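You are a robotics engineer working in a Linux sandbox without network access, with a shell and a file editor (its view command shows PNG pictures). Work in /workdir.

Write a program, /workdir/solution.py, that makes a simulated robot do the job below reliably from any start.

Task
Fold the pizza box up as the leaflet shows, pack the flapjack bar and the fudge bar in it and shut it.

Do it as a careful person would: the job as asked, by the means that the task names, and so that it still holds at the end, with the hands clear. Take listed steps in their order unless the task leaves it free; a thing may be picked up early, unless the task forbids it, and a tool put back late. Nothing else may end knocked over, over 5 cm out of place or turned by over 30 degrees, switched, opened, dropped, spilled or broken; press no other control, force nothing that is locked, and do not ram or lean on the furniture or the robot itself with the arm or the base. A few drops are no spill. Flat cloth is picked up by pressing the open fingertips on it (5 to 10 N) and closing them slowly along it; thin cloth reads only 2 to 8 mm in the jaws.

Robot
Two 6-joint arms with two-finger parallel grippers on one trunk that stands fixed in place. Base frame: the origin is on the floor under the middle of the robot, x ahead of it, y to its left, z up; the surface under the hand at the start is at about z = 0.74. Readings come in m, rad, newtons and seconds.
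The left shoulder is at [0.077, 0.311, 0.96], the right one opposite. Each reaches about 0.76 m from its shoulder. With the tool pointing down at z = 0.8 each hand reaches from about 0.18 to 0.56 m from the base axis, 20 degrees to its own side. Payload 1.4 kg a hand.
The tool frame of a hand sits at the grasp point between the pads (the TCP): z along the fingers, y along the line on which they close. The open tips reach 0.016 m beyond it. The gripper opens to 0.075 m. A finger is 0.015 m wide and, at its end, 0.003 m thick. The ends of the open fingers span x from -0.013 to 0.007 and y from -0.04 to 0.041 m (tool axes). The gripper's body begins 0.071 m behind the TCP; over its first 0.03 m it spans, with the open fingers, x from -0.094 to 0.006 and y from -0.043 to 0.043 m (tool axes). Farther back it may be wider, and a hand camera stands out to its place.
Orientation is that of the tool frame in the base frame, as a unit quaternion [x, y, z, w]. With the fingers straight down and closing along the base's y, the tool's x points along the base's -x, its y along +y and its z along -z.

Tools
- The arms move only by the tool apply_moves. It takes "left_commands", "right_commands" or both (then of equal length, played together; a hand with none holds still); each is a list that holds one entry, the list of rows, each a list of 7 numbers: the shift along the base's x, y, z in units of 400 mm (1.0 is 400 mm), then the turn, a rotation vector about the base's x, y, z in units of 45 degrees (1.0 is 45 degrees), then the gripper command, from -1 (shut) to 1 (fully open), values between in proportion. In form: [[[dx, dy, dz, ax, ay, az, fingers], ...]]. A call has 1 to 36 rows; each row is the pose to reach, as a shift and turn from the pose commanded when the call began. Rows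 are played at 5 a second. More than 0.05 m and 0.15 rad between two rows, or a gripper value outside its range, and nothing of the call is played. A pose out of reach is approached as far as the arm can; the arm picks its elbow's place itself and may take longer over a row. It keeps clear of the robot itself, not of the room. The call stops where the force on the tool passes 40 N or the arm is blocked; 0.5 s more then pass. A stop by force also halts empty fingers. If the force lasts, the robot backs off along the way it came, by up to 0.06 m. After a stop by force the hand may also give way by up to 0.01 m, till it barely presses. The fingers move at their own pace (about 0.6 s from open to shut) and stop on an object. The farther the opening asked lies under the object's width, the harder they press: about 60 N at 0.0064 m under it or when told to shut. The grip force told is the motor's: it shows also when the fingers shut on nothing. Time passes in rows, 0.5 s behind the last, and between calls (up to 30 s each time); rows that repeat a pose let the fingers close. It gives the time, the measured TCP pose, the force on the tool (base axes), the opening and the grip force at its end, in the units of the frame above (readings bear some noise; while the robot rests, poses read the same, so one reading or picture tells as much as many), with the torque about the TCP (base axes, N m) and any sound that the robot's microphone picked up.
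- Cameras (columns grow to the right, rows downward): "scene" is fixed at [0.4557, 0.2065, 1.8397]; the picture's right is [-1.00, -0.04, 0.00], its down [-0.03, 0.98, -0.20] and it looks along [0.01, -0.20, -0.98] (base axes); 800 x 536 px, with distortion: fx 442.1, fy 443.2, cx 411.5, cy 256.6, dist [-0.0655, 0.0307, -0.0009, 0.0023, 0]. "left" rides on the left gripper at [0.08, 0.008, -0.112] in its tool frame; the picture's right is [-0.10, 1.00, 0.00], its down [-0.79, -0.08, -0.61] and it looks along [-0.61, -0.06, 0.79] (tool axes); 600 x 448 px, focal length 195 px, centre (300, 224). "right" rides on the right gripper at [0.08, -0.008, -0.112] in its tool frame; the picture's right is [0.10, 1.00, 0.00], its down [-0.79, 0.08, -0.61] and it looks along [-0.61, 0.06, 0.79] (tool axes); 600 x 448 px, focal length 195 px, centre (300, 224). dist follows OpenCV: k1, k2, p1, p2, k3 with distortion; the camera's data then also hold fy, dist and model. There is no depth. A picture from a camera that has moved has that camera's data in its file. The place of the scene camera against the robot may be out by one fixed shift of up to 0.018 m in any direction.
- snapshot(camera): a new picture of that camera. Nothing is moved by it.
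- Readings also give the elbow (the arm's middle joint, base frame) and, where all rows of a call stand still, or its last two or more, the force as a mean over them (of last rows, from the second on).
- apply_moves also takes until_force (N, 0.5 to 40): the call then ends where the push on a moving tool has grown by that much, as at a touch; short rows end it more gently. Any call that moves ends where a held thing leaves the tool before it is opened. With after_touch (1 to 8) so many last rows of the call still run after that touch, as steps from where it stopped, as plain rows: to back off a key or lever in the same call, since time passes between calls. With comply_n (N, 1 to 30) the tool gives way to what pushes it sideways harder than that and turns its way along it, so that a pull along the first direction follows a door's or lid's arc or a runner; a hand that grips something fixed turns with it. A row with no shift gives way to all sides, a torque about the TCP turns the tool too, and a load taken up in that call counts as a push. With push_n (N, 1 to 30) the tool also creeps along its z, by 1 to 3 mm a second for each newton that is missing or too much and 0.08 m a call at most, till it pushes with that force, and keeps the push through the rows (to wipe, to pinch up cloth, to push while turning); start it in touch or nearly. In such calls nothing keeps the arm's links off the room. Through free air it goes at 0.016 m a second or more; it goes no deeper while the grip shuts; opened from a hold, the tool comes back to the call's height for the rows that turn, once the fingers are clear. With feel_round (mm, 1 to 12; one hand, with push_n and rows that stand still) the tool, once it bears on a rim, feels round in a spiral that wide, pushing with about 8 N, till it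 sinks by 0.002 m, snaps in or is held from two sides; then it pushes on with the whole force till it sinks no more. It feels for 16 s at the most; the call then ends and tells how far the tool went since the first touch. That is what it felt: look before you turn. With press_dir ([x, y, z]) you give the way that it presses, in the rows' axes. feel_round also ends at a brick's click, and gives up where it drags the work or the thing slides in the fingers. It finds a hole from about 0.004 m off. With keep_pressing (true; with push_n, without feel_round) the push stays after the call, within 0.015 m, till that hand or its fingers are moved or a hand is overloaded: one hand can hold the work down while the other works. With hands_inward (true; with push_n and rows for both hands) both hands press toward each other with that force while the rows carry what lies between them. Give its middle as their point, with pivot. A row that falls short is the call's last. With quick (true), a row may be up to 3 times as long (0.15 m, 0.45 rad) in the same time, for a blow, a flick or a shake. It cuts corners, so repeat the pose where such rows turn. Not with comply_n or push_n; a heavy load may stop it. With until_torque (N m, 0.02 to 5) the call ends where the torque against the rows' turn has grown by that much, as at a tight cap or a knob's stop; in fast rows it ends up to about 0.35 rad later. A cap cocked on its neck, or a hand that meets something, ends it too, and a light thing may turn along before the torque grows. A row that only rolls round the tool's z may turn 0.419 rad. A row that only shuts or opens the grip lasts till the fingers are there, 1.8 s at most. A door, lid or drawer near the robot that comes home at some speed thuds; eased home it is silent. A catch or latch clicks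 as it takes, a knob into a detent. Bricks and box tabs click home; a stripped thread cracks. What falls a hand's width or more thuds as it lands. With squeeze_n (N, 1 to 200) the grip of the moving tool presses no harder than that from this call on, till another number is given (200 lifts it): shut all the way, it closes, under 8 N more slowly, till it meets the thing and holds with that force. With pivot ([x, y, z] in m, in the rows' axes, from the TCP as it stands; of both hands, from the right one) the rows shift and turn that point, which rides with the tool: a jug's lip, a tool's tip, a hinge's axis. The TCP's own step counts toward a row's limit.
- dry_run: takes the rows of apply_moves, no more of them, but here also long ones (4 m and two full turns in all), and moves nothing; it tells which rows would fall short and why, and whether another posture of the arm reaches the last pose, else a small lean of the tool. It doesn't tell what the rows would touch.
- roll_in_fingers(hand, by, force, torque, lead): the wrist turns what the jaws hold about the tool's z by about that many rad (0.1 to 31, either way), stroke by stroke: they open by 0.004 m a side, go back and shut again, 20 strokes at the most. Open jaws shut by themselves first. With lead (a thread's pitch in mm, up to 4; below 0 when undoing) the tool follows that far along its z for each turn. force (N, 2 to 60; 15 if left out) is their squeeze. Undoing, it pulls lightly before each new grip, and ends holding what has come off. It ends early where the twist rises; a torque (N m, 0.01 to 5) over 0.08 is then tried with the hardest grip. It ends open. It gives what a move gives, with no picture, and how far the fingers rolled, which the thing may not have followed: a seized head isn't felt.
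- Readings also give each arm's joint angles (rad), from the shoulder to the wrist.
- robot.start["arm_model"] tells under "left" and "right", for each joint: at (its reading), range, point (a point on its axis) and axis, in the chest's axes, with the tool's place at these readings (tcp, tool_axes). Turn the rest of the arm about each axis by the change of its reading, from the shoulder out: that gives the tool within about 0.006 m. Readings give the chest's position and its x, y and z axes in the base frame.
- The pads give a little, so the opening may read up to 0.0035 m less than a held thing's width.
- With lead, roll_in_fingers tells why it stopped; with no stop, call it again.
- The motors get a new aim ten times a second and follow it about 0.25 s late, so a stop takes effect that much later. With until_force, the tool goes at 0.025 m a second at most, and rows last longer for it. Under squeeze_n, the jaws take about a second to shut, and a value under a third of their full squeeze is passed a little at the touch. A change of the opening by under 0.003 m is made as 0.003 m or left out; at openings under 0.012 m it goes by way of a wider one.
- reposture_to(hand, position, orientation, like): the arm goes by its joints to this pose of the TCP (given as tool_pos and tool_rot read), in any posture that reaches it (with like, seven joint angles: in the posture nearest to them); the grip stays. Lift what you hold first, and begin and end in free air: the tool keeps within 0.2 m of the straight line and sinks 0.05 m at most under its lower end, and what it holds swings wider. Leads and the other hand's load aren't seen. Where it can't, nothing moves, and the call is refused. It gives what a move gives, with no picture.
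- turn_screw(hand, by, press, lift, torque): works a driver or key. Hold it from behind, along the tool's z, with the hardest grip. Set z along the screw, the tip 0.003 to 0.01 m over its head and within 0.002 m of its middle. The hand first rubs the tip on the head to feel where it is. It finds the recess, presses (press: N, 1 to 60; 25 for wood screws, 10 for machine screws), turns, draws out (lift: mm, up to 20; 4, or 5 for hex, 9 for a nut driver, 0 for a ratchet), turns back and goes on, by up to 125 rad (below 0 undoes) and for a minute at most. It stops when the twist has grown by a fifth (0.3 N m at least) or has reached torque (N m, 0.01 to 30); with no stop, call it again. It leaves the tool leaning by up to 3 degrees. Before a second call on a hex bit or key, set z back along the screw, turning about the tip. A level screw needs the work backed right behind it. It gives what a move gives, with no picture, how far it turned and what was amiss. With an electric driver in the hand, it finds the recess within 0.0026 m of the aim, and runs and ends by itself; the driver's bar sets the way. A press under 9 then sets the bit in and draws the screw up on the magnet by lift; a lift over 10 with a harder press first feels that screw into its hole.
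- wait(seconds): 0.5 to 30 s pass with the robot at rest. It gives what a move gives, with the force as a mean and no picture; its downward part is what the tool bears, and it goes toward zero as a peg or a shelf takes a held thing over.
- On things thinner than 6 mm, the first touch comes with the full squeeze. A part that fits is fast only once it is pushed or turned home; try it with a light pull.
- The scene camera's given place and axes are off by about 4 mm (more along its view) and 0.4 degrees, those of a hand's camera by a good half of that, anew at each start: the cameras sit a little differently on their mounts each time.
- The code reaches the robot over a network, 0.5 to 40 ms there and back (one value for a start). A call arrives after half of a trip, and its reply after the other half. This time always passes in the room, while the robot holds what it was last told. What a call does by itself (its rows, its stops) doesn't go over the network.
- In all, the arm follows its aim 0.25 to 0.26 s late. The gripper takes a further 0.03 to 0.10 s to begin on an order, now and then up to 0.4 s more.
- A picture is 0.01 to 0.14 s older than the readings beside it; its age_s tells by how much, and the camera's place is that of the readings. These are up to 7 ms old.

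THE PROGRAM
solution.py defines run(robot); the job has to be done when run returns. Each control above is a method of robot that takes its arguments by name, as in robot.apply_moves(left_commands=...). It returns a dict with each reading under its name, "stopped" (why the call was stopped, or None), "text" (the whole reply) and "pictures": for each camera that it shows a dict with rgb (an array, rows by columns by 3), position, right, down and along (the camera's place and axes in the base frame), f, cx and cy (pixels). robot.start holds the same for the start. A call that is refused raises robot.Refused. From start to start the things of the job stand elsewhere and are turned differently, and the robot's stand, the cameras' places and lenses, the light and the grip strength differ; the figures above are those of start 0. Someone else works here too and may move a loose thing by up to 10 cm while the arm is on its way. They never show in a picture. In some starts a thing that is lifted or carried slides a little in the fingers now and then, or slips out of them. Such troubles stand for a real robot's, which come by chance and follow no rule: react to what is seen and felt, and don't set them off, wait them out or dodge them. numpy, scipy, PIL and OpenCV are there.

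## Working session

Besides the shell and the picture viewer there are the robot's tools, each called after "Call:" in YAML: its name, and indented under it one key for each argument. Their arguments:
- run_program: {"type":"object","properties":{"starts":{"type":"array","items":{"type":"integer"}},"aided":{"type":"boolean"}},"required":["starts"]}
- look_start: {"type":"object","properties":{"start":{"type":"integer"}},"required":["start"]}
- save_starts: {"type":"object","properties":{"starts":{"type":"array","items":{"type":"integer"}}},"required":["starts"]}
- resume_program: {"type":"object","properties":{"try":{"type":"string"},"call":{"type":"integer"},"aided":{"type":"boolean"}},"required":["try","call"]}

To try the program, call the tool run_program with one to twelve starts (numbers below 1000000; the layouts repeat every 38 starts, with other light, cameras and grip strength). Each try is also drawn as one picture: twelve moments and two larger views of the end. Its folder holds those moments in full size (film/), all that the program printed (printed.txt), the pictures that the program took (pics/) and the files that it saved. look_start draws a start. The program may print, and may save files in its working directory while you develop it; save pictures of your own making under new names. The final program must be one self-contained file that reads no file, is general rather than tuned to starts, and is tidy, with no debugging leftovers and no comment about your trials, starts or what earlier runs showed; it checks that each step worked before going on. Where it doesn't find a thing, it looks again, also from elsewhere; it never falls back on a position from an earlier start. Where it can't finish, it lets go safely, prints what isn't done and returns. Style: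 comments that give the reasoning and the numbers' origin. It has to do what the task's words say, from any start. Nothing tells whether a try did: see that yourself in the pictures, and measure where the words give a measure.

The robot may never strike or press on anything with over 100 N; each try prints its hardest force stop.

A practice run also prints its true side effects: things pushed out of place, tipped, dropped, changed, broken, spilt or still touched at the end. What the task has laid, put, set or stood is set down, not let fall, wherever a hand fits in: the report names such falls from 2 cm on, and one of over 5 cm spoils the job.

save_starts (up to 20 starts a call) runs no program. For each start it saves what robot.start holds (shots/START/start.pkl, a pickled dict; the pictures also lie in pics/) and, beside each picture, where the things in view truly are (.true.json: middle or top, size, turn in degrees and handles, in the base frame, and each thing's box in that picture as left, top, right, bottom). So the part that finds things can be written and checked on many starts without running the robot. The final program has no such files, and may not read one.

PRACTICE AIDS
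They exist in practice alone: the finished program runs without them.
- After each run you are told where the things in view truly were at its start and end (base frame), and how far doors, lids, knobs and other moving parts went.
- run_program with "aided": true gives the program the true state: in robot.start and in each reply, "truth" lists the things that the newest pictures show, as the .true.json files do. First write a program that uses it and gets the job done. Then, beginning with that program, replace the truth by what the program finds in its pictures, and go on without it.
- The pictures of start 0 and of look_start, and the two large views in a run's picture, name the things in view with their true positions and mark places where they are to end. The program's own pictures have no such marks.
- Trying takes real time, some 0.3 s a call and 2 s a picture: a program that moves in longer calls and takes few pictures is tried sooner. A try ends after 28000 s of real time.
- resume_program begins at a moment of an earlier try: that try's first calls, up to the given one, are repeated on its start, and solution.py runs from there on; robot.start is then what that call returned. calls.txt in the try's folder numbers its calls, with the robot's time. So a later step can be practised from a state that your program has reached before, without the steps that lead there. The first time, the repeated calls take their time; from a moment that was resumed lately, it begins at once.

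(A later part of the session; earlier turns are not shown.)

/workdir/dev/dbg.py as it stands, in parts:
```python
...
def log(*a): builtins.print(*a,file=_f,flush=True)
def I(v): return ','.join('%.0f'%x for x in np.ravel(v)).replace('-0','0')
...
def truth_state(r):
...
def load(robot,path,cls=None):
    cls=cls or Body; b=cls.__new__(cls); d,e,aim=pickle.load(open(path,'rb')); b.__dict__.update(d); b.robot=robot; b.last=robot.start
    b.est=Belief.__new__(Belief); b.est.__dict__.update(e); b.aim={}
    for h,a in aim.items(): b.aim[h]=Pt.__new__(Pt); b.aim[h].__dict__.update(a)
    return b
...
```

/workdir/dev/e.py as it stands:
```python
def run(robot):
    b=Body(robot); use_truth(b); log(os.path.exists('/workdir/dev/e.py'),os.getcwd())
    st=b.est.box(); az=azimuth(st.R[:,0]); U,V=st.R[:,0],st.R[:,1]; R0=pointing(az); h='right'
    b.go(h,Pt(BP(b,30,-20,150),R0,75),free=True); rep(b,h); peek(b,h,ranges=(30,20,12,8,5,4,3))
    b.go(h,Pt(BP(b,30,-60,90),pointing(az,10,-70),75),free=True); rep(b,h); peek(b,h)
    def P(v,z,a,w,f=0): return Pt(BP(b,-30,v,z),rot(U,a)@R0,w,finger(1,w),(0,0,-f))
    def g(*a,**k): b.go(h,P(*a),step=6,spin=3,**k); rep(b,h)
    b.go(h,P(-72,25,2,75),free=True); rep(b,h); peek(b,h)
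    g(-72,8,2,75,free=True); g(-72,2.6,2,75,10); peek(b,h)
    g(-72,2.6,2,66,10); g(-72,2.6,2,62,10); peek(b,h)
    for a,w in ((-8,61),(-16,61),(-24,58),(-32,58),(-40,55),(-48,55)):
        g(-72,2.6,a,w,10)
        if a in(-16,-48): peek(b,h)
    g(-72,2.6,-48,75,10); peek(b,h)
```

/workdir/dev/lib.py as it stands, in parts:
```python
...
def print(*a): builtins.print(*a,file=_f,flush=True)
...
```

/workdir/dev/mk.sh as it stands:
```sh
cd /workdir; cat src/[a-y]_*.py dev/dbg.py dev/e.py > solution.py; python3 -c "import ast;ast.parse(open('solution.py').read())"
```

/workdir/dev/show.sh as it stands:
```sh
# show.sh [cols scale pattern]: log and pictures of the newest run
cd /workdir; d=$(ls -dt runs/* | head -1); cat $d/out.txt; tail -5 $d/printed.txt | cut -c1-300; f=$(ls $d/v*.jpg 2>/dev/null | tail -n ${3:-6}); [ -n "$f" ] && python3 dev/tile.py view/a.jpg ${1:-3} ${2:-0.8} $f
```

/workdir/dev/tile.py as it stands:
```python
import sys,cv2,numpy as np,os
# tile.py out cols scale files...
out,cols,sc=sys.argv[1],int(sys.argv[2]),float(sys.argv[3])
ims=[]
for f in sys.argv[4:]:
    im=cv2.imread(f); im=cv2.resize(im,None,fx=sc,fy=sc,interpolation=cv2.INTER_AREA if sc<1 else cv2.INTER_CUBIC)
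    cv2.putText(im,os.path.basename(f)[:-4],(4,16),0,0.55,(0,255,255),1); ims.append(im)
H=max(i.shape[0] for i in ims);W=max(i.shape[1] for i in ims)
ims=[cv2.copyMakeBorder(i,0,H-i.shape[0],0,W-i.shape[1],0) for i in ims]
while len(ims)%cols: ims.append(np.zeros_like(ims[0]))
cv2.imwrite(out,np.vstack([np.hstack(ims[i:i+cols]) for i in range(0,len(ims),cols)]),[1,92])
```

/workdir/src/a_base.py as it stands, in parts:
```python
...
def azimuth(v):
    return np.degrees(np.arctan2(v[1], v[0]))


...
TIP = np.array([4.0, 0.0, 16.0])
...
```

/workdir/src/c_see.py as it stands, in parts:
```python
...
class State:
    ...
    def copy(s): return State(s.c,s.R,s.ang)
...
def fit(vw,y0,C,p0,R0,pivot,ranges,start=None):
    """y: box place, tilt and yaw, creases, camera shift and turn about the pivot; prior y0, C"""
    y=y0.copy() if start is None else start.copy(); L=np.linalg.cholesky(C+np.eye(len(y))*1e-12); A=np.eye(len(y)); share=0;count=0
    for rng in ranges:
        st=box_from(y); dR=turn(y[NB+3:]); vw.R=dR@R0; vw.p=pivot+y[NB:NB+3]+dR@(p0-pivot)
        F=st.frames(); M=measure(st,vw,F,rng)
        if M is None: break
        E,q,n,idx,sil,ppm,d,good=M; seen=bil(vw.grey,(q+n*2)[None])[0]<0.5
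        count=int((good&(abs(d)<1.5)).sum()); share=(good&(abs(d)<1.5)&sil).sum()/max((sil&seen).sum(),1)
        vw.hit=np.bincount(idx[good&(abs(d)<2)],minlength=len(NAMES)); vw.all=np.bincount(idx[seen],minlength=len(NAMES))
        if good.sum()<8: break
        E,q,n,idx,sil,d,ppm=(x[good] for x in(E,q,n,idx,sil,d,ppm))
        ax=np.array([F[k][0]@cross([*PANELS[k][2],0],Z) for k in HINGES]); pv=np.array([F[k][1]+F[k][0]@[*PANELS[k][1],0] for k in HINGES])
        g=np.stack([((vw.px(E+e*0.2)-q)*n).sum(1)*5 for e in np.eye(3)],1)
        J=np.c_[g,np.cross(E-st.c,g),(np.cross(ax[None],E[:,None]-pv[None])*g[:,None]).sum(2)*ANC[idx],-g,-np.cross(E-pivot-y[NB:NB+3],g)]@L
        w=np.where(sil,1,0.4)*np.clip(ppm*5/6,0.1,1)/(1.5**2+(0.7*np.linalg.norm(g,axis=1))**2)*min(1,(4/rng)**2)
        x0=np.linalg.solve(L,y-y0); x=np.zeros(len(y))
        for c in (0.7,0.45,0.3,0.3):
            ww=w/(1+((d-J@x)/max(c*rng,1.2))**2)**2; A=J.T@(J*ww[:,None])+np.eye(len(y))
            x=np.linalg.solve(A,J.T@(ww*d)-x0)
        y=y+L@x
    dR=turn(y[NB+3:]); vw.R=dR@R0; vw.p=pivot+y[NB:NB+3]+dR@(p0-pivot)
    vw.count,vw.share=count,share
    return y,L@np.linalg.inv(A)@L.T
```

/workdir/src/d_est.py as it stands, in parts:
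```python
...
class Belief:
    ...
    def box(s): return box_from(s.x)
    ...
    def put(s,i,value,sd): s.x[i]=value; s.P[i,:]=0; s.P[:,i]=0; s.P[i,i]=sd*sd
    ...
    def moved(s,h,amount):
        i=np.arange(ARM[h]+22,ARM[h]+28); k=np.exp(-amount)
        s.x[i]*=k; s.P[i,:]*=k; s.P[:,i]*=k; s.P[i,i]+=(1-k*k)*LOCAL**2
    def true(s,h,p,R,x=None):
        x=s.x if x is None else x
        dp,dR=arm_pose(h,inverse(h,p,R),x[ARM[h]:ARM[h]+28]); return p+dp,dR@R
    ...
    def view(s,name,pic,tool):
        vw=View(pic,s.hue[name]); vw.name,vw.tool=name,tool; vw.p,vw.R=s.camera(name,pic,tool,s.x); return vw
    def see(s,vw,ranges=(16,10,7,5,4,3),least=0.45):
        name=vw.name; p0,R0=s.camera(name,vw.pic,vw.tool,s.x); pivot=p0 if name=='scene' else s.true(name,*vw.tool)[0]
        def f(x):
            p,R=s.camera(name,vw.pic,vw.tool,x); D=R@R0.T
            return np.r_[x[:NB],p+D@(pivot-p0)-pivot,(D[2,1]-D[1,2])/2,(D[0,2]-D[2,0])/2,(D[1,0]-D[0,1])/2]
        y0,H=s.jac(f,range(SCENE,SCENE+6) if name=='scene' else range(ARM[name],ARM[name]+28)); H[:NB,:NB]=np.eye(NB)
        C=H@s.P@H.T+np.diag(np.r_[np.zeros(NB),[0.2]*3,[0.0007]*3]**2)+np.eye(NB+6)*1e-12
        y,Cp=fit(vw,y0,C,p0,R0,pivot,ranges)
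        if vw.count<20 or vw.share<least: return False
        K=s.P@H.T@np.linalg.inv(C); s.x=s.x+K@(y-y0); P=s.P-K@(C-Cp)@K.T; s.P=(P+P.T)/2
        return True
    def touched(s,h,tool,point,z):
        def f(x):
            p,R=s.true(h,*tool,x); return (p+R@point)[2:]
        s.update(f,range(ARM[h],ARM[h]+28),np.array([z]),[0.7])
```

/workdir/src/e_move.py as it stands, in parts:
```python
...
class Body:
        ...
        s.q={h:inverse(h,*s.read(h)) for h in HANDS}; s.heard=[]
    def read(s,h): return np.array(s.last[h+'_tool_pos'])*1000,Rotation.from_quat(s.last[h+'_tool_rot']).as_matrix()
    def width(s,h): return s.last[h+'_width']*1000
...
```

View /workdir/runs/009_start2/v01_right.jpg

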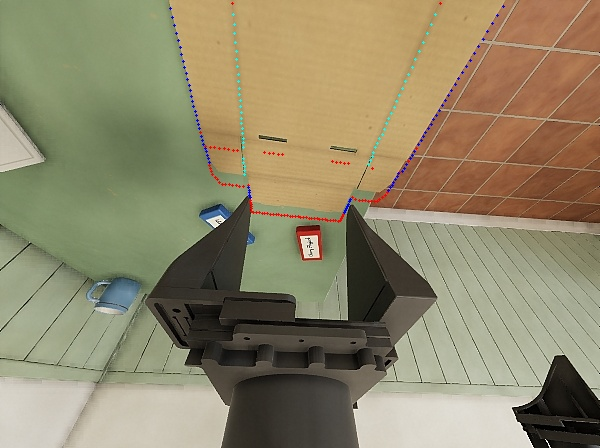

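```bash
cd /workdir; python3 - <<'E'
s=open('src/c_see.py').read()
s=s.replace("*min(1,(4/rng)**2)\n        x0","*min(1,6/rng)\n        x0").replace("for c in (0.7,0.45,0.3,0.3):","for c in (1.0,0.7,0.5,0.4):")
s=s.replace("    vw.count,vw.share=count,share\n","    vw.count,vw.share=count,share; vw.score=count-0.5*miss-0.7*np.sum(np.linalg.solve(L,y-y0)**2)\n").replace("share=0;count=0","share=count=miss=0")
s=s.replace("        vw.hit=np","        miss=int((sil&seen&~(good&(abs(d)<2))).sum())\n        vw.hit=np")
open('src/c_see.py','w').write(s)
s=open('src/d_est.py').read()
s=s.replace("""        y,Cp=fit(vw,y0,C,p0,R0,pivot,ranges)
""","""        y,Cp=fit(vw,y0,C,p0,R0,pivot,ranges)
        if vw.share<0.7:
            best=(vw.score,y); L=np.linalg.cholesky(C); dice=np.random.default_rng(0)
            for _ in range(tries):
                y,_=fit(vw,y0,C,p0,R0,pivot,ranges,y0+L@dice.normal(size=len(y0)))
                if vw.score>best[0]: best=(vw.score,y)
                if vw.share>0.7: break
            y,Cp=fit(vw,y0,C,p0,R0,pivot,ranges[-2:],best[1])
""").replace("least=0.45","least=0.45,tries=5").replace("ranges=(16,10,7,5,4,3)","ranges=(20,14,9,6,4,3)")
open('src/d_est.py','w').write(s)
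E
cat > dev/t5.py <<'E'
import glob,sys,os
os.chdir('/tmp')
exec(''.join(open(f).read() for f in sorted(glob.glob('/workdir/src/[a-e]_*.py')))+open('/workdir/dev/dbg.py').read())
for run,s0 in(('008_start2',2),('008_start10',10)):
    L=pickle.load(open(f'/workdir/runs/{run}/log.pkl','rb')); est=Belief(pickle.load(open(f'/workdir/shots/{s0}/start.pkl','rb')))
    st=truth_state(L[0])
    for i,v,d in((0,st.c[0],10),(1,st.c[1],10),(5,np.radians(azimuth(st.R[:,0])),0.02)): est.put(i,v,d)
    for l in L:
        h=l['cam']; tool=None if h=='scene' else (np.array(l['read'][h+'_tool_pos'])*1000,Rotation.from_quat(l['read'][h+'_tool_rot']).as_matrix())
        if tool: est.moved(h,2)
        def tip():
            if not tool: return est.x[:3].copy()
            p,R=est.true(h,*tool); s=est.box(); return (p+R@TIP-s.c)@s.R
        a=tip(); t0=time.time(); vw=est.view(h,l['pic'],tool); ok=est.see(vw)
        print(h[0],int(ok),vw.count,'%.2f'%vw.share,I(tip()-a),end=' | ')
    print('\n',est.x[:3]-st.c,time.time()-t0)
E
python3 dev/t5.py
```

```text
s 1 213 0.88 0,2,0 | r 1 118 0.89 14,17,13 | r 1 131 0.84 -3,2,0 | r 1 286 0.81 2,2,0 | r 1 189 0.86 0,-1,0 | r 1 341 0.79 1,0,0 | r 1 210 0.93 0,1,-2 | r 1 251 0.88 0,-1,-2 | r 1 203 0.93 0,0,0 | r 1 245 0.85 0,0,0 | r 1 213 0.84 1,-1,-1 | r 1 264 0.82 0,0,0 | r 1 143 0.90 0,2,0 | r 1 285 0.84 -1,0,0 | r 1 132 0.76 2,-2,2 | r 1 138 0.71 -1,0,0 | r 1 140 0.86 0,0,0 | r 1 277 0.88 0,1,1 | r 1 258 0.83 -2,0,0 | r 1 166 0.82 -1,0,0 | r 1 225 0.77 -1,0,0 | l 1 156 0.87 6,-7,0 | l 1 260 0.68 -1,0,-1 | l 1 181 0.78 -3,-3,2 | l 1 222 0.72 -1,0,-1 | l 1 218 0.70 0,1,-1 | l 1 260 0.82 -1,0,0 | l 1 177 0.50 0,0,0 | l 1 265 0.84 -1,0,0 | l 1 223 0.76 1,0,0 | l 1 189 0.90 0,2,0 | l 1 191 0.71 1,1,0 | l 1 105 0.86 -1,-1,1 | l 1 240 0.90 1,0,0 |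 l 1 127 0.75 -1,-1,-1 | l 1 184 0.76 0,0,0 | l 1 206 0.62 0,0,0 | l 1 150 0.88 0,0,0 | l 1 290 0.75 1,0,1 | l 1 225 0.82 -1,0,1 | l 1 199 0.51 0,-1,0 | 
 [ 1.4 -1.9  0. ] 0.27001333236694336
s 1 249 0.87 -1,1,0 | r 1 149 0.83 9,6,3 | r 1 178 0.86 -1,1,1 | r 1 307 0.84 0,-2,1 | r 1 178 0.85 -1,-2,-2 | r 1 197 0.77 1,1,0 | r 1 297 0.79 0,-1,0 | r 1 228 0.86 0,-1,1 | r 1 215 0.89 0,1,0 | r 1 173 0.91 0,0,0 | r 1 196 0.88 0,0,0 | r 1 240 0.86 0,0,0 | r 1 138 0.85 0,1,-1 | r 1 235 0.91 1,1,0 | r 1 168 0.90 -1,0,-1 | r 1 155 0.91 1,2,0 | r 1 184 0.83 0,-1,0 | r 1 268 0.83 0,0,0 | r 1 181 0.84 0,0,0 | r 1 148 0.88 0,1,0 | r 1 147 0.87 0,0,0 | l 1 209 0.80 -4,-4,2 | l 1 208 0.88 -1,-2,2 | l 1 273 0.88 0,1,0 | l 1 181 0.77 0,1,0 | l 1 294 0.89 -2,0,4 | l 1 173 0.87 -1,-1,-1 | l 1 279 0.85 1,0,0 | l 1 278 0.79 0,0,0 | l 1 231 0.79 0,-2,0 | l 1 199 0.85 0,1,-1 | l 1 267 0.78 -1,0,1 | l 1 173 0.60 1,1,-1 | l 1 184 0.72 -1,0,-1 | l 1 217 0.89 0,1,-1 | l 1 178 0.88 0,0,0 | l 1 237 0.80 0,0,1 | l 1 117 0.80 1,0,0 | l 1 226 0.86 1,-1,0 | l 1 116 0.84 0,-1,-1 | l 1 173 0.83 0,-1,1 | 
 [ 1.4 -1.9  0. ] 0.053185462951660156
```

```bash
cd /workdir; sed -i 's/ranges=(16,10,7,5,4,3)/ranges=(20,14,9,6,4,3)/' dev/dbg.py; sed -i 's/BP(b,30,-20,150),R0,75/BP(b,-30,-40,120),R0,75/; s/BP(b,30,-60,90),pointing(az,10,-70)/BP(b,0,-60,80),pointing(az,10,-70)/' dev/e.py; sh dev/mk.sh
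```

```text
(no output)
```

Call:
run_program:
  starts: [2]
  aided: true

```text
start 2: the program ran to its end; ended at 21 s after 22 calls; force stops 0; side effects: stall box is still touched; picture: runs/010_start2/film.png
truly, at the start (base frame, m): pizza box middle [0.393, -0.017, 0.741], turned 131.0 degrees; flapjack bar middle [0.594, 0.215, 0.748], turned -124.0 degrees; pizza box inside top [0.392, -0.018, 0.743], turned 131.0 degrees; fudge bar middle [0.683, 0.07, 0.748], turned 73.0 degrees; pizza box back wall middle [0.304, -0.095, 0.741], turned to -0.0 degrees (shut 90.0, open 0.0); pizza box left back ear middle [0.379, -0.179, 0.741], turned to 0.0 degrees (shut 90.0, open 0.0); pizza box lid middle [0.219, -0.169, 0.741], turned to 0.0 degrees (shut 90.0, open 0.0); pizza box right back ear middle [0.23, -0.009, 0.741], turned to 0.0 degrees (shut 90.0, open 0.0); pizza box left lid wing middle [0.284, -0.249, 0.741], turned to 0.0 degrees (shut 90.0, open 0.0); pizza box right lid wing middle [0.149, -0.094, 0.741], turned to 0.0 degrees (shut 90.0, open 0.0); pizza box left side middle [0.467, -0.102, 0.741], turned to -0.0 degrees (shut 90.0, open 0.0); pizza box right side middle [0.318, 0.068, 0.741], turned to -0.0 degrees (shut 90.0, open 0.0); pizza box lid flap middle [0.138, -0.241, 0.741], turned to 0.0 degrees (shut 90.0, open 0.0); pizza box front wall middle [0.482, 0.061, 0.741], turned to -0.0 degrees (shut 90.0, open 0.0); pizza box left front ear middle [0.556, -0.024, 0.741], turned to -0.0 degrees (shut 90.0, open 0.0); pizza box right front ear middle [0.407, 0.146, 0.741], turned to -0.0 degrees (shut 90.0, open 0.0)
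truly, at the end (base frame, m): pizza box middle [0.392, -0.016, 0.741], turned 131.0 degrees; flapjack bar middle [0.594, 0.215, 0.748], turned -124.0 degrees; pizza box inside top [0.391, -0.017, 0.743], turned 131.0 degrees; fudge bar middle [0.683, 0.07, 0.748], turned 73.0 degrees; pizza box left side middle [0.467, -0.101, 0.742], turned to 0.9 degrees (shut 90.0, open 0.0); pizza box left back ear middle [0.379, -0.179, 0.742], turned to 0.0 degrees (shut 90.0, open 0.0); pizza box back wall middle [0.304, -0.094, 0.741], turned to 0.0 degrees (shut 90.0, open 0.0); pizza box left front ear middle [0.555, -0.023, 0.742], turned to -0.0 degrees (shut 90.0, open 0.0); pizza box front wall middle [0.481, 0.062, 0.742], turned to 0.0 degrees (shut 90.0, open 0.0); pizza box wall top middle [0.504, 0.082, 0.742], turned to -0.0 degrees (shut 90.0, open 0.0); pizza box right side middle [0.318, 0.069, 0.742], turned to -0.0 degrees (shut 90.0, open 0.0); pizza box lid middle [0.219, -0.169, 0.741], turned to 0.0 degrees (shut 90.0, open 0.0); pizza box right back ear middle [0.23, -0.009, 0.742], turned to 0.0 degrees (shut 90.0, open 0.0); pizza box inner wall middle [0.526, 0.101, 0.742], turned to -0.0 degrees (shut 90.0, open 0.0); pizza box right front ear middle [0.406, 0.146, 0.742], turned to 0.0 degrees (shut 90.0, open 0.0); pizza box right lid wing middle [0.148, -0.094, 0.742], turned to -0.0 degrees (shut 90.0, open 0.0)
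truly, parts that move: pizza box back wall turns from 90 (shut) to 0 (open) degrees: -0 at the start, -0 to -0 on the way, 0 at the end; pizza box left back ear turns from 90 (shut) to 0 (open) degrees: 0 at the start, 0 to 0 on the way, 0 at the end; pizza box lid turns from 90 (shut) to 0 (open) degrees: 0 at the start, 0 to 0 on the way, 0 at the end; pizza box right back ear turns from 90 (shut) to 0 (open) degrees: 0 at the start, 0 to 0 on the way, 0 at the end; pizza box left lid wing turns from 90 (shut) to 0 (open) degrees: 0 at the start, 0 to 0 on the way, 0 at the end; pizza box right lid wing turns from 90 (shut) to 0 (open) degrees: 0 at the start, 0 to 0 on the way, -0 at the end; pizza box left side turns from 90 (shut) to 0 (open) degrees: -0 at the start, -0 to 0.9 on the way, 0.9 at the end; pizza box right side turns from 90 (shut) to 0 (open) degrees: -0 at the start, -0 to -0 on the way, -0 at the end
```

```bash
sh /workdir/dev/show.sh
```

```text
True /workdir/runs/010_start2
 r -35,-39,120 aim -30,-40,120 dR 0,1,0 F -6,0,-1 w75/0 |  B393,-17,41
  see 1 right  True 254 0.81  B393,-17,41
 r -1,-61,79 aim 0,-60,80 dR 0,0,0 F 8,-1,-1 w75/0 |  B393,-17,41
  see 2 right  True 248 0.89  B393,-17,41
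 r -28,-74,26 aim -30,-72,25 dR 0,0,0 F -5,0,2 w75/0 |  B393,-17,41
  see 3 right  True 207 0.76  B393,-17,41
 r -30,-71,9 aim -30,-72,8 dR 0,0,0 F 0,1,2 w75/0 |  B393,-17,41
 r -35,-71,1 aim -30,-72,3 dR 0,1,0 F -5,1,11 w75/0 |  B393,-17,41
  see 4 right  True 185 0.74  B393,-17,41
 r -34,-73,1 aim -30,-72,3 dR 0,1,0 F -4,0,8 w67/4 |  B394,-18,41
 r -34,-76,1 aim -30,-72,3 dR 0,1,0 F 3,-3,7 w62/0 |  B393,-16,41
  see 5 right  True 170 0.74  B393,-16,41
 r -35,-77,2 aim -30,-72,3 dR -1,1,0 F 4,-2,7 w62/0 |  B393,-16,41
 r -35,-76,1 aim -30,-72,3 dR 0,1,-1 F 4,-2,8 w62/0 |  B393,-16,41
  see 6 right  True 162 0.83  B393,-16,41
 r -35,-76,2 aim -30,-72,3 dR 0,1,-1 F -1,-3,6 w58/0 |  B393,-16,41
 r -35,-76,2 aim -30,-72,3 dR -1,1,0 F -5,-2,11 w58/0 |  B393,-16,41
 r -35,-76,2 aim -30,-72,3 dR -1,1,-1 F 3,-2,9 w54/0 |  B393,-16,41
 r -35,-76,2 aim -30,-72,3 dR 0,1,-1 F -3,-4,9 w54/0 |  B393,-16,41
  see 7 right  True 118 0.91  B393,-16,41
 r -34,-78,4 aim -30,-72,3 dR -2,1,0 F 5,0,7 w74/0 |  B392,-16,41
  see 8 right  True 127 0.88  B392,-16,41
```

```bash
cd /workdir; ls; wc -l src/*.py dev/*.py; cat src/a_base.py src/b_box.py
```

```text
dev
pics
runs
shots
solution.py
src
start0
view
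  124 src/a_base.py
   62 src/b_box.py
  127 src/c_see.py
   70 src/d_est.py
   64 src/e_move.py
   63 dev/dbg.py
   14 dev/e.py
  153 dev/fit.py
   20 dev/geo.py
    6 dev/leaf.py
   96 dev/lib.py
   69 dev/model.py
   19 dev/mont.py
   15 dev/t1.py
   44 dev/t2.py
   22 dev/t3.py
   15 dev/t4.py
   16 dev/t5.py
   11 dev/tile.py
   48 dev/tmpl.py
   15 dev/top.py
 1073 total
import numpy as np
import cv2
from scipy.spatial.transform import Rotation

X, Y, Z = np.eye(3)
TABLE = 740.0


def turn(vec):
    """Rotation matrix of a rotation vector in radians."""
    a = np.linalg.norm(vec)
    if a < 1e-12:
        return np.eye(3)
    x, y, z = np.asarray(vec) / a
    K = np.array([[0, -z, y], [z, 0, -x], [-y, x, 0]])
    return np.eye(3) + np.sin(a) * K + (1 - np.cos(a)) * K @ K


def rot(axis, degrees):
    return turn(np.asarray(axis, float) * np.radians(degrees))


def rotvec(R):
    return Rotation.from_matrix(R).as_rotvec()


def unit(v):
    return np.asarray(v, float) / (np.linalg.norm(v) + 1e-12)


def cross(a, b):
    return np.array([a[1] * b[2] - a[2] * b[1], a[2] * b[0] - a[0] * b[2], a[0] * b[1] - a[1] * b[0]])


def heading(degrees):
    return np.array([np.cos(np.radians(degrees)), np.sin(np.radians(degrees)), 0.0])


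def azimuth(v):
    return np.degrees(np.arctan2(v[1], v[0]))


def wrap(degrees):
    return (degrees + 180) % 360 - 180


def ramp(x, a, b):
    t = np.clip((x - a) / (b - a), 0, 1)
    return t * t * (3 - 2 * t)


# ---------------------------------------------------------------- the arms
# Link lengths and joint ranges are those of robot.start["arm_model"].
HANDS = ('left', 'right')
SIDE = {'left': 1, 'right': -1}
UPPER, FORE, FORE_BEND, WRIST = 264.0, 252.3, 0.2401, 73.7
TOOL = np.array([44.0, 0.0, 166.6])
Q_LOW = np.array([-2.58, -1.536, 0.40, -1.536, 0.035, -2.059])
Q_HIGH = np.array([2.58, 2.059, 3.054, 1.536, 3.107, 2.059])
TIP = np.array([4.0, 0.0, 16.0])
OPEN = 75.0


def shoulder(hand):
    return np.array([60.0, 300.0 * SIDE[hand], 960.0])


def forward(hand, q):
    """TCP, tool axes, and a point on and the axis of each joint."""
    s = -SIDE[hand]
    out = np.array([np.cos(s * q[0]), np.sin(s * q[0]), 0.0])
    side = np.array([-out[1], out[0], 0.0])

    def link(a):
        return np.sin(a) * out + np.cos(a) * Z

    p0 = shoulder(hand)
    p1 = p0 + 20 * out
    p2 = p1 + UPPER * link(q[1])
    p3 = p2 + FORE * link(q[1] + q[2] - FORE_BEND)
    a = q[1] + q[2] + q[3]
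    p4 = p3 + WRIST * link(a)
    x0 = link(a + np.pi / 2)
    b, c = s * (q[4] - np.pi / 2), s * q[5]
    z = np.cos(b) * link(a) - np.sin(b) * side
    y0 = np.cos(b) * side + np.sin(b) * link(a)
    R = np.array([np.cos(c) * x0 + np.sin(c) * y0, np.cos(c) * y0 - np.sin(c) * x0, z]).T
    return p4 + R @ TOOL, R, np.array([p0, p1, p2, p3, p4, p4]), np.array([s * Z, side, side, side, s * x0, s * z])


def inverse(hand, p, R):
    """Joint angles for a TCP pose, elbow up; out of reach, the elbow comes out straight."""
    s = -SIDE[hand]
    w = p - R @ TOOL - shoulder(hand)
    az = np.arctan2(w[1], w[0])
    out = np.array([np.cos(az), np.sin(az), 0.0])
    z = R[:, 2]
    b = np.arcsin(np.clip(z[1] * out[0] - z[0] * out[1], -1, 1))
    a = np.arctan2(z @ out, z[2]) % (2 * np.pi)
    r, h = np.hypot(w[0], w[1]) - 20 - WRIST * np.sin(a), w[2] - WRIST * np.cos(a)
    e = np.arccos(np.clip((r * r + h * h - UPPER ** 2 - FORE ** 2) / (2 * UPPER * FORE), -1, 1))
    q1 = np.arctan2(r, h) - np.arctan2(FORE * np.sin(e), UPPER + FORE * np.cos(e))
    x0 = np.cos(a) * out - np.sin(a) * Z
    c = np.arctan2(R[:, 0] @ cross(z, x0), R[:, 0] @ x0)
    return np.array([s * az, q1, e + FORE_BEND, a - q1 - e - FORE_BEND, np.pi / 2 - s * b, s * c])


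def joint_margin(q):
    return float(np.minimum(q - Q_LOW, Q_HIGH - q).min())


def weight_torque(points, axes, R):
    """Torque (N m) of the links' weight on joints 2 to 5, from rough link masses."""
    torque = np.zeros(6)
    for kg, at, n in ((1.3, (points[1] + points[2]) / 2, 2), (1.0, (points[2] + points[3]) / 2, 3),
                      (0.45, points[4], 4), (0.9, points[4] + 70 * R[:, 2], 5)):
        d = at - points[:n]
        torque[:n] -= 9.81e-3 * kg * (axes[:n, 0] * d[:, 1] - axes[:n, 1] * d[:, 0])
    return torque[1:5]


def pointing(az, tilt=0.0, roll=0.0):
    """Tool axes: fingers leaning `tilt` degrees from straight down toward azimuth `az`, then rolled."""
    return rot(Z, az) @ rot(Y, -tilt) @ np.diag([-1.0, 1.0, -1.0]) @ rot(Z, -roll)
THICK=2.6
def mirror(poly): return [(u,-v) for u,v in poly][::-1]
def sym(half): return half+mirror(half)
_side=[(88.2,86.6),(88.2,139.6),(-88.2,139.6),(-88.2,86.6)]
_ear=[(88.2,89.5),(148.2,89.5),(148.2,127),(129.5,137),(88.2,137)]
_bear=[(-u,v) for u,v in _ear][::-1]
_wing=[(-150,82),(-153,93),(-163,105),(-180,119),(-199,127.3),(-294,127.3),(-309,82)]
# name: parent, point on hinge, direction away from parent, outline
PANELS={
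 'base':(None,(0,0),(1,0),sym([(91.6,86.6),(-91.6,86.6)])),
 'front':('base',(91.6,0),(1,0),sym([(144.6,87),(91.6,87)])),
 'top':('front',(144.6,0),(1,0),sym([(151.5,83.5),(144.6,83.5)])),
 'inner':('top',(151.5,0),(1,0),sym([(203.8,81),(151.5,83.5)])),
 'back':('base',(-91.6,0),(-1,0),sym([(-91.6,87),(-144.6,87)])),
 'lid':('back',(-144.6,0),(-1,0),sym([(-144.6,82),(-317.6,82)])),
 'flap':('lid',(-317.6,0),(-1,0),sym([(-317.6,77),(-362.5,64.5)])),
}
for _n,_f,_s in(('+',list,1),('-',mirror,-1)):
    PANELS['side'+_n]=('base',(0,86.6*_s),(0,_s),_f(_side))
    PANELS['fear'+_n]=('side'+_n,(88.2,0),(1,0),_f(_ear))
    PANELS['bear'+_n]=('side'+_n,(-88.2,0),(-1,0),_f(_bear))
    PANELS['wing'+_n]=('lid',(0,82*_s),(0,_s),_f(_wing))
NAMES=list(PANELS); HINGES=NAMES[1:]
TRUE={'front':'front wall','top':'wall top','inner':'inner wall','back':'back wall','lid':'lid','flap':'lid flap','side+':'right side','side-':'left side','fear+':'right front ear','fear-':'left front ear','bear+':'right back ear','bear-':'left back ear','wing+':'right lid wing','wing-':'left lid wing'}
def frames(ang):
    "pose of each panel in box frame (mm); flat coordinates have z=0 in the card's middle"
    F={'base':(np.eye(3),np.array([0,0,THICK/2]))}
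    for n in HINGES:
        par,p,d,_=PANELS[n]; a=np.radians(ang.get(n,0)); c,s=np.cos(a),np.sin(a)
        d=np.array([*d,0.]); z=np.array([0,0,1.]); p=np.array([*p,0.])
        R=np.eye(3)+(c-1)*(np.outer(d,d)+np.outer(z,z))+s*(np.outer(z,d)-np.outer(d,z))
        Rp,tp=F[par]; F[n]=(Rp@R,tp+Rp@(p-R@p))
    return F
def _samples(step=5.):
    out=[]
    for i,n in enumerate(NAMES):
        P=np.array(PANELS[n][3],float)
        for a,b in zip(P,np.roll(P,-1,0)):
            L=np.linalg.norm(b-a); t=(b-a)/L; k=max(1,int(L/step))
            for s in (np.arange(k)+0.5)/k: out.append([i,*(a+(b-a)*s),t[0],t[1]])
    return np.array(out)
SAMP=_samples()
POLY=[np.array(PANELS[n][3],float) for n in NAMES]
def cam_of(pic):
    return np.array(pic['position'],float),_ortho(np.c_[pic['right'],pic['down'],pic['along']])
def _ortho(R):
    U,_,V=np.linalg.svd(R); return U@V
def pix(pic,d):
    z=np.maximum(d[...,2],1e-6); x=d[...,0]/z; y=d[...,1]/z
    if 'dist' in pic:
        k1,k2,p1,p2,k3=pic['dist']; r2=np.minimum(x*x+y*y,2); k=1+k1*r2+k2*r2*r2+k3*r2**3
        x,y=x*k+2*p1*x*y+p2*(r2+2*x*x),y*k+p1*(r2+2*y*y)+2*p2*x*y
    return np.stack([pic['f']*x+pic['cx']-0.5,pic.get('fy',pic['f'])*y+pic['cy']-0.5],-1)
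def hits(F,o,D):
    "ray parameter at which rays o+t*D meet each panel (inf: miss)"
    out=np.full((len(NAMES),len(D)),np.inf)
    for i,n in enumerate(NAMES):
        R,t=F[n]; ol=(o-t)@R; Dl=D@R; s=-ol[2]/np.where(abs(Dl[:,2])<1e-9,1e-9,Dl[:,2])
        q=ol[:2]+s[:,None]*Dl[:,:2]; P=POLY[i]; E=np.roll(P,-1,0)-P
        ins=((q[:,None,1]-P[:,1])*E[:,0]-(q[:,None,0]-P[:,0])*E[:,1]>=0).all(1)&(s>0)
        out[i,ins]=s[ins]
    return out
```

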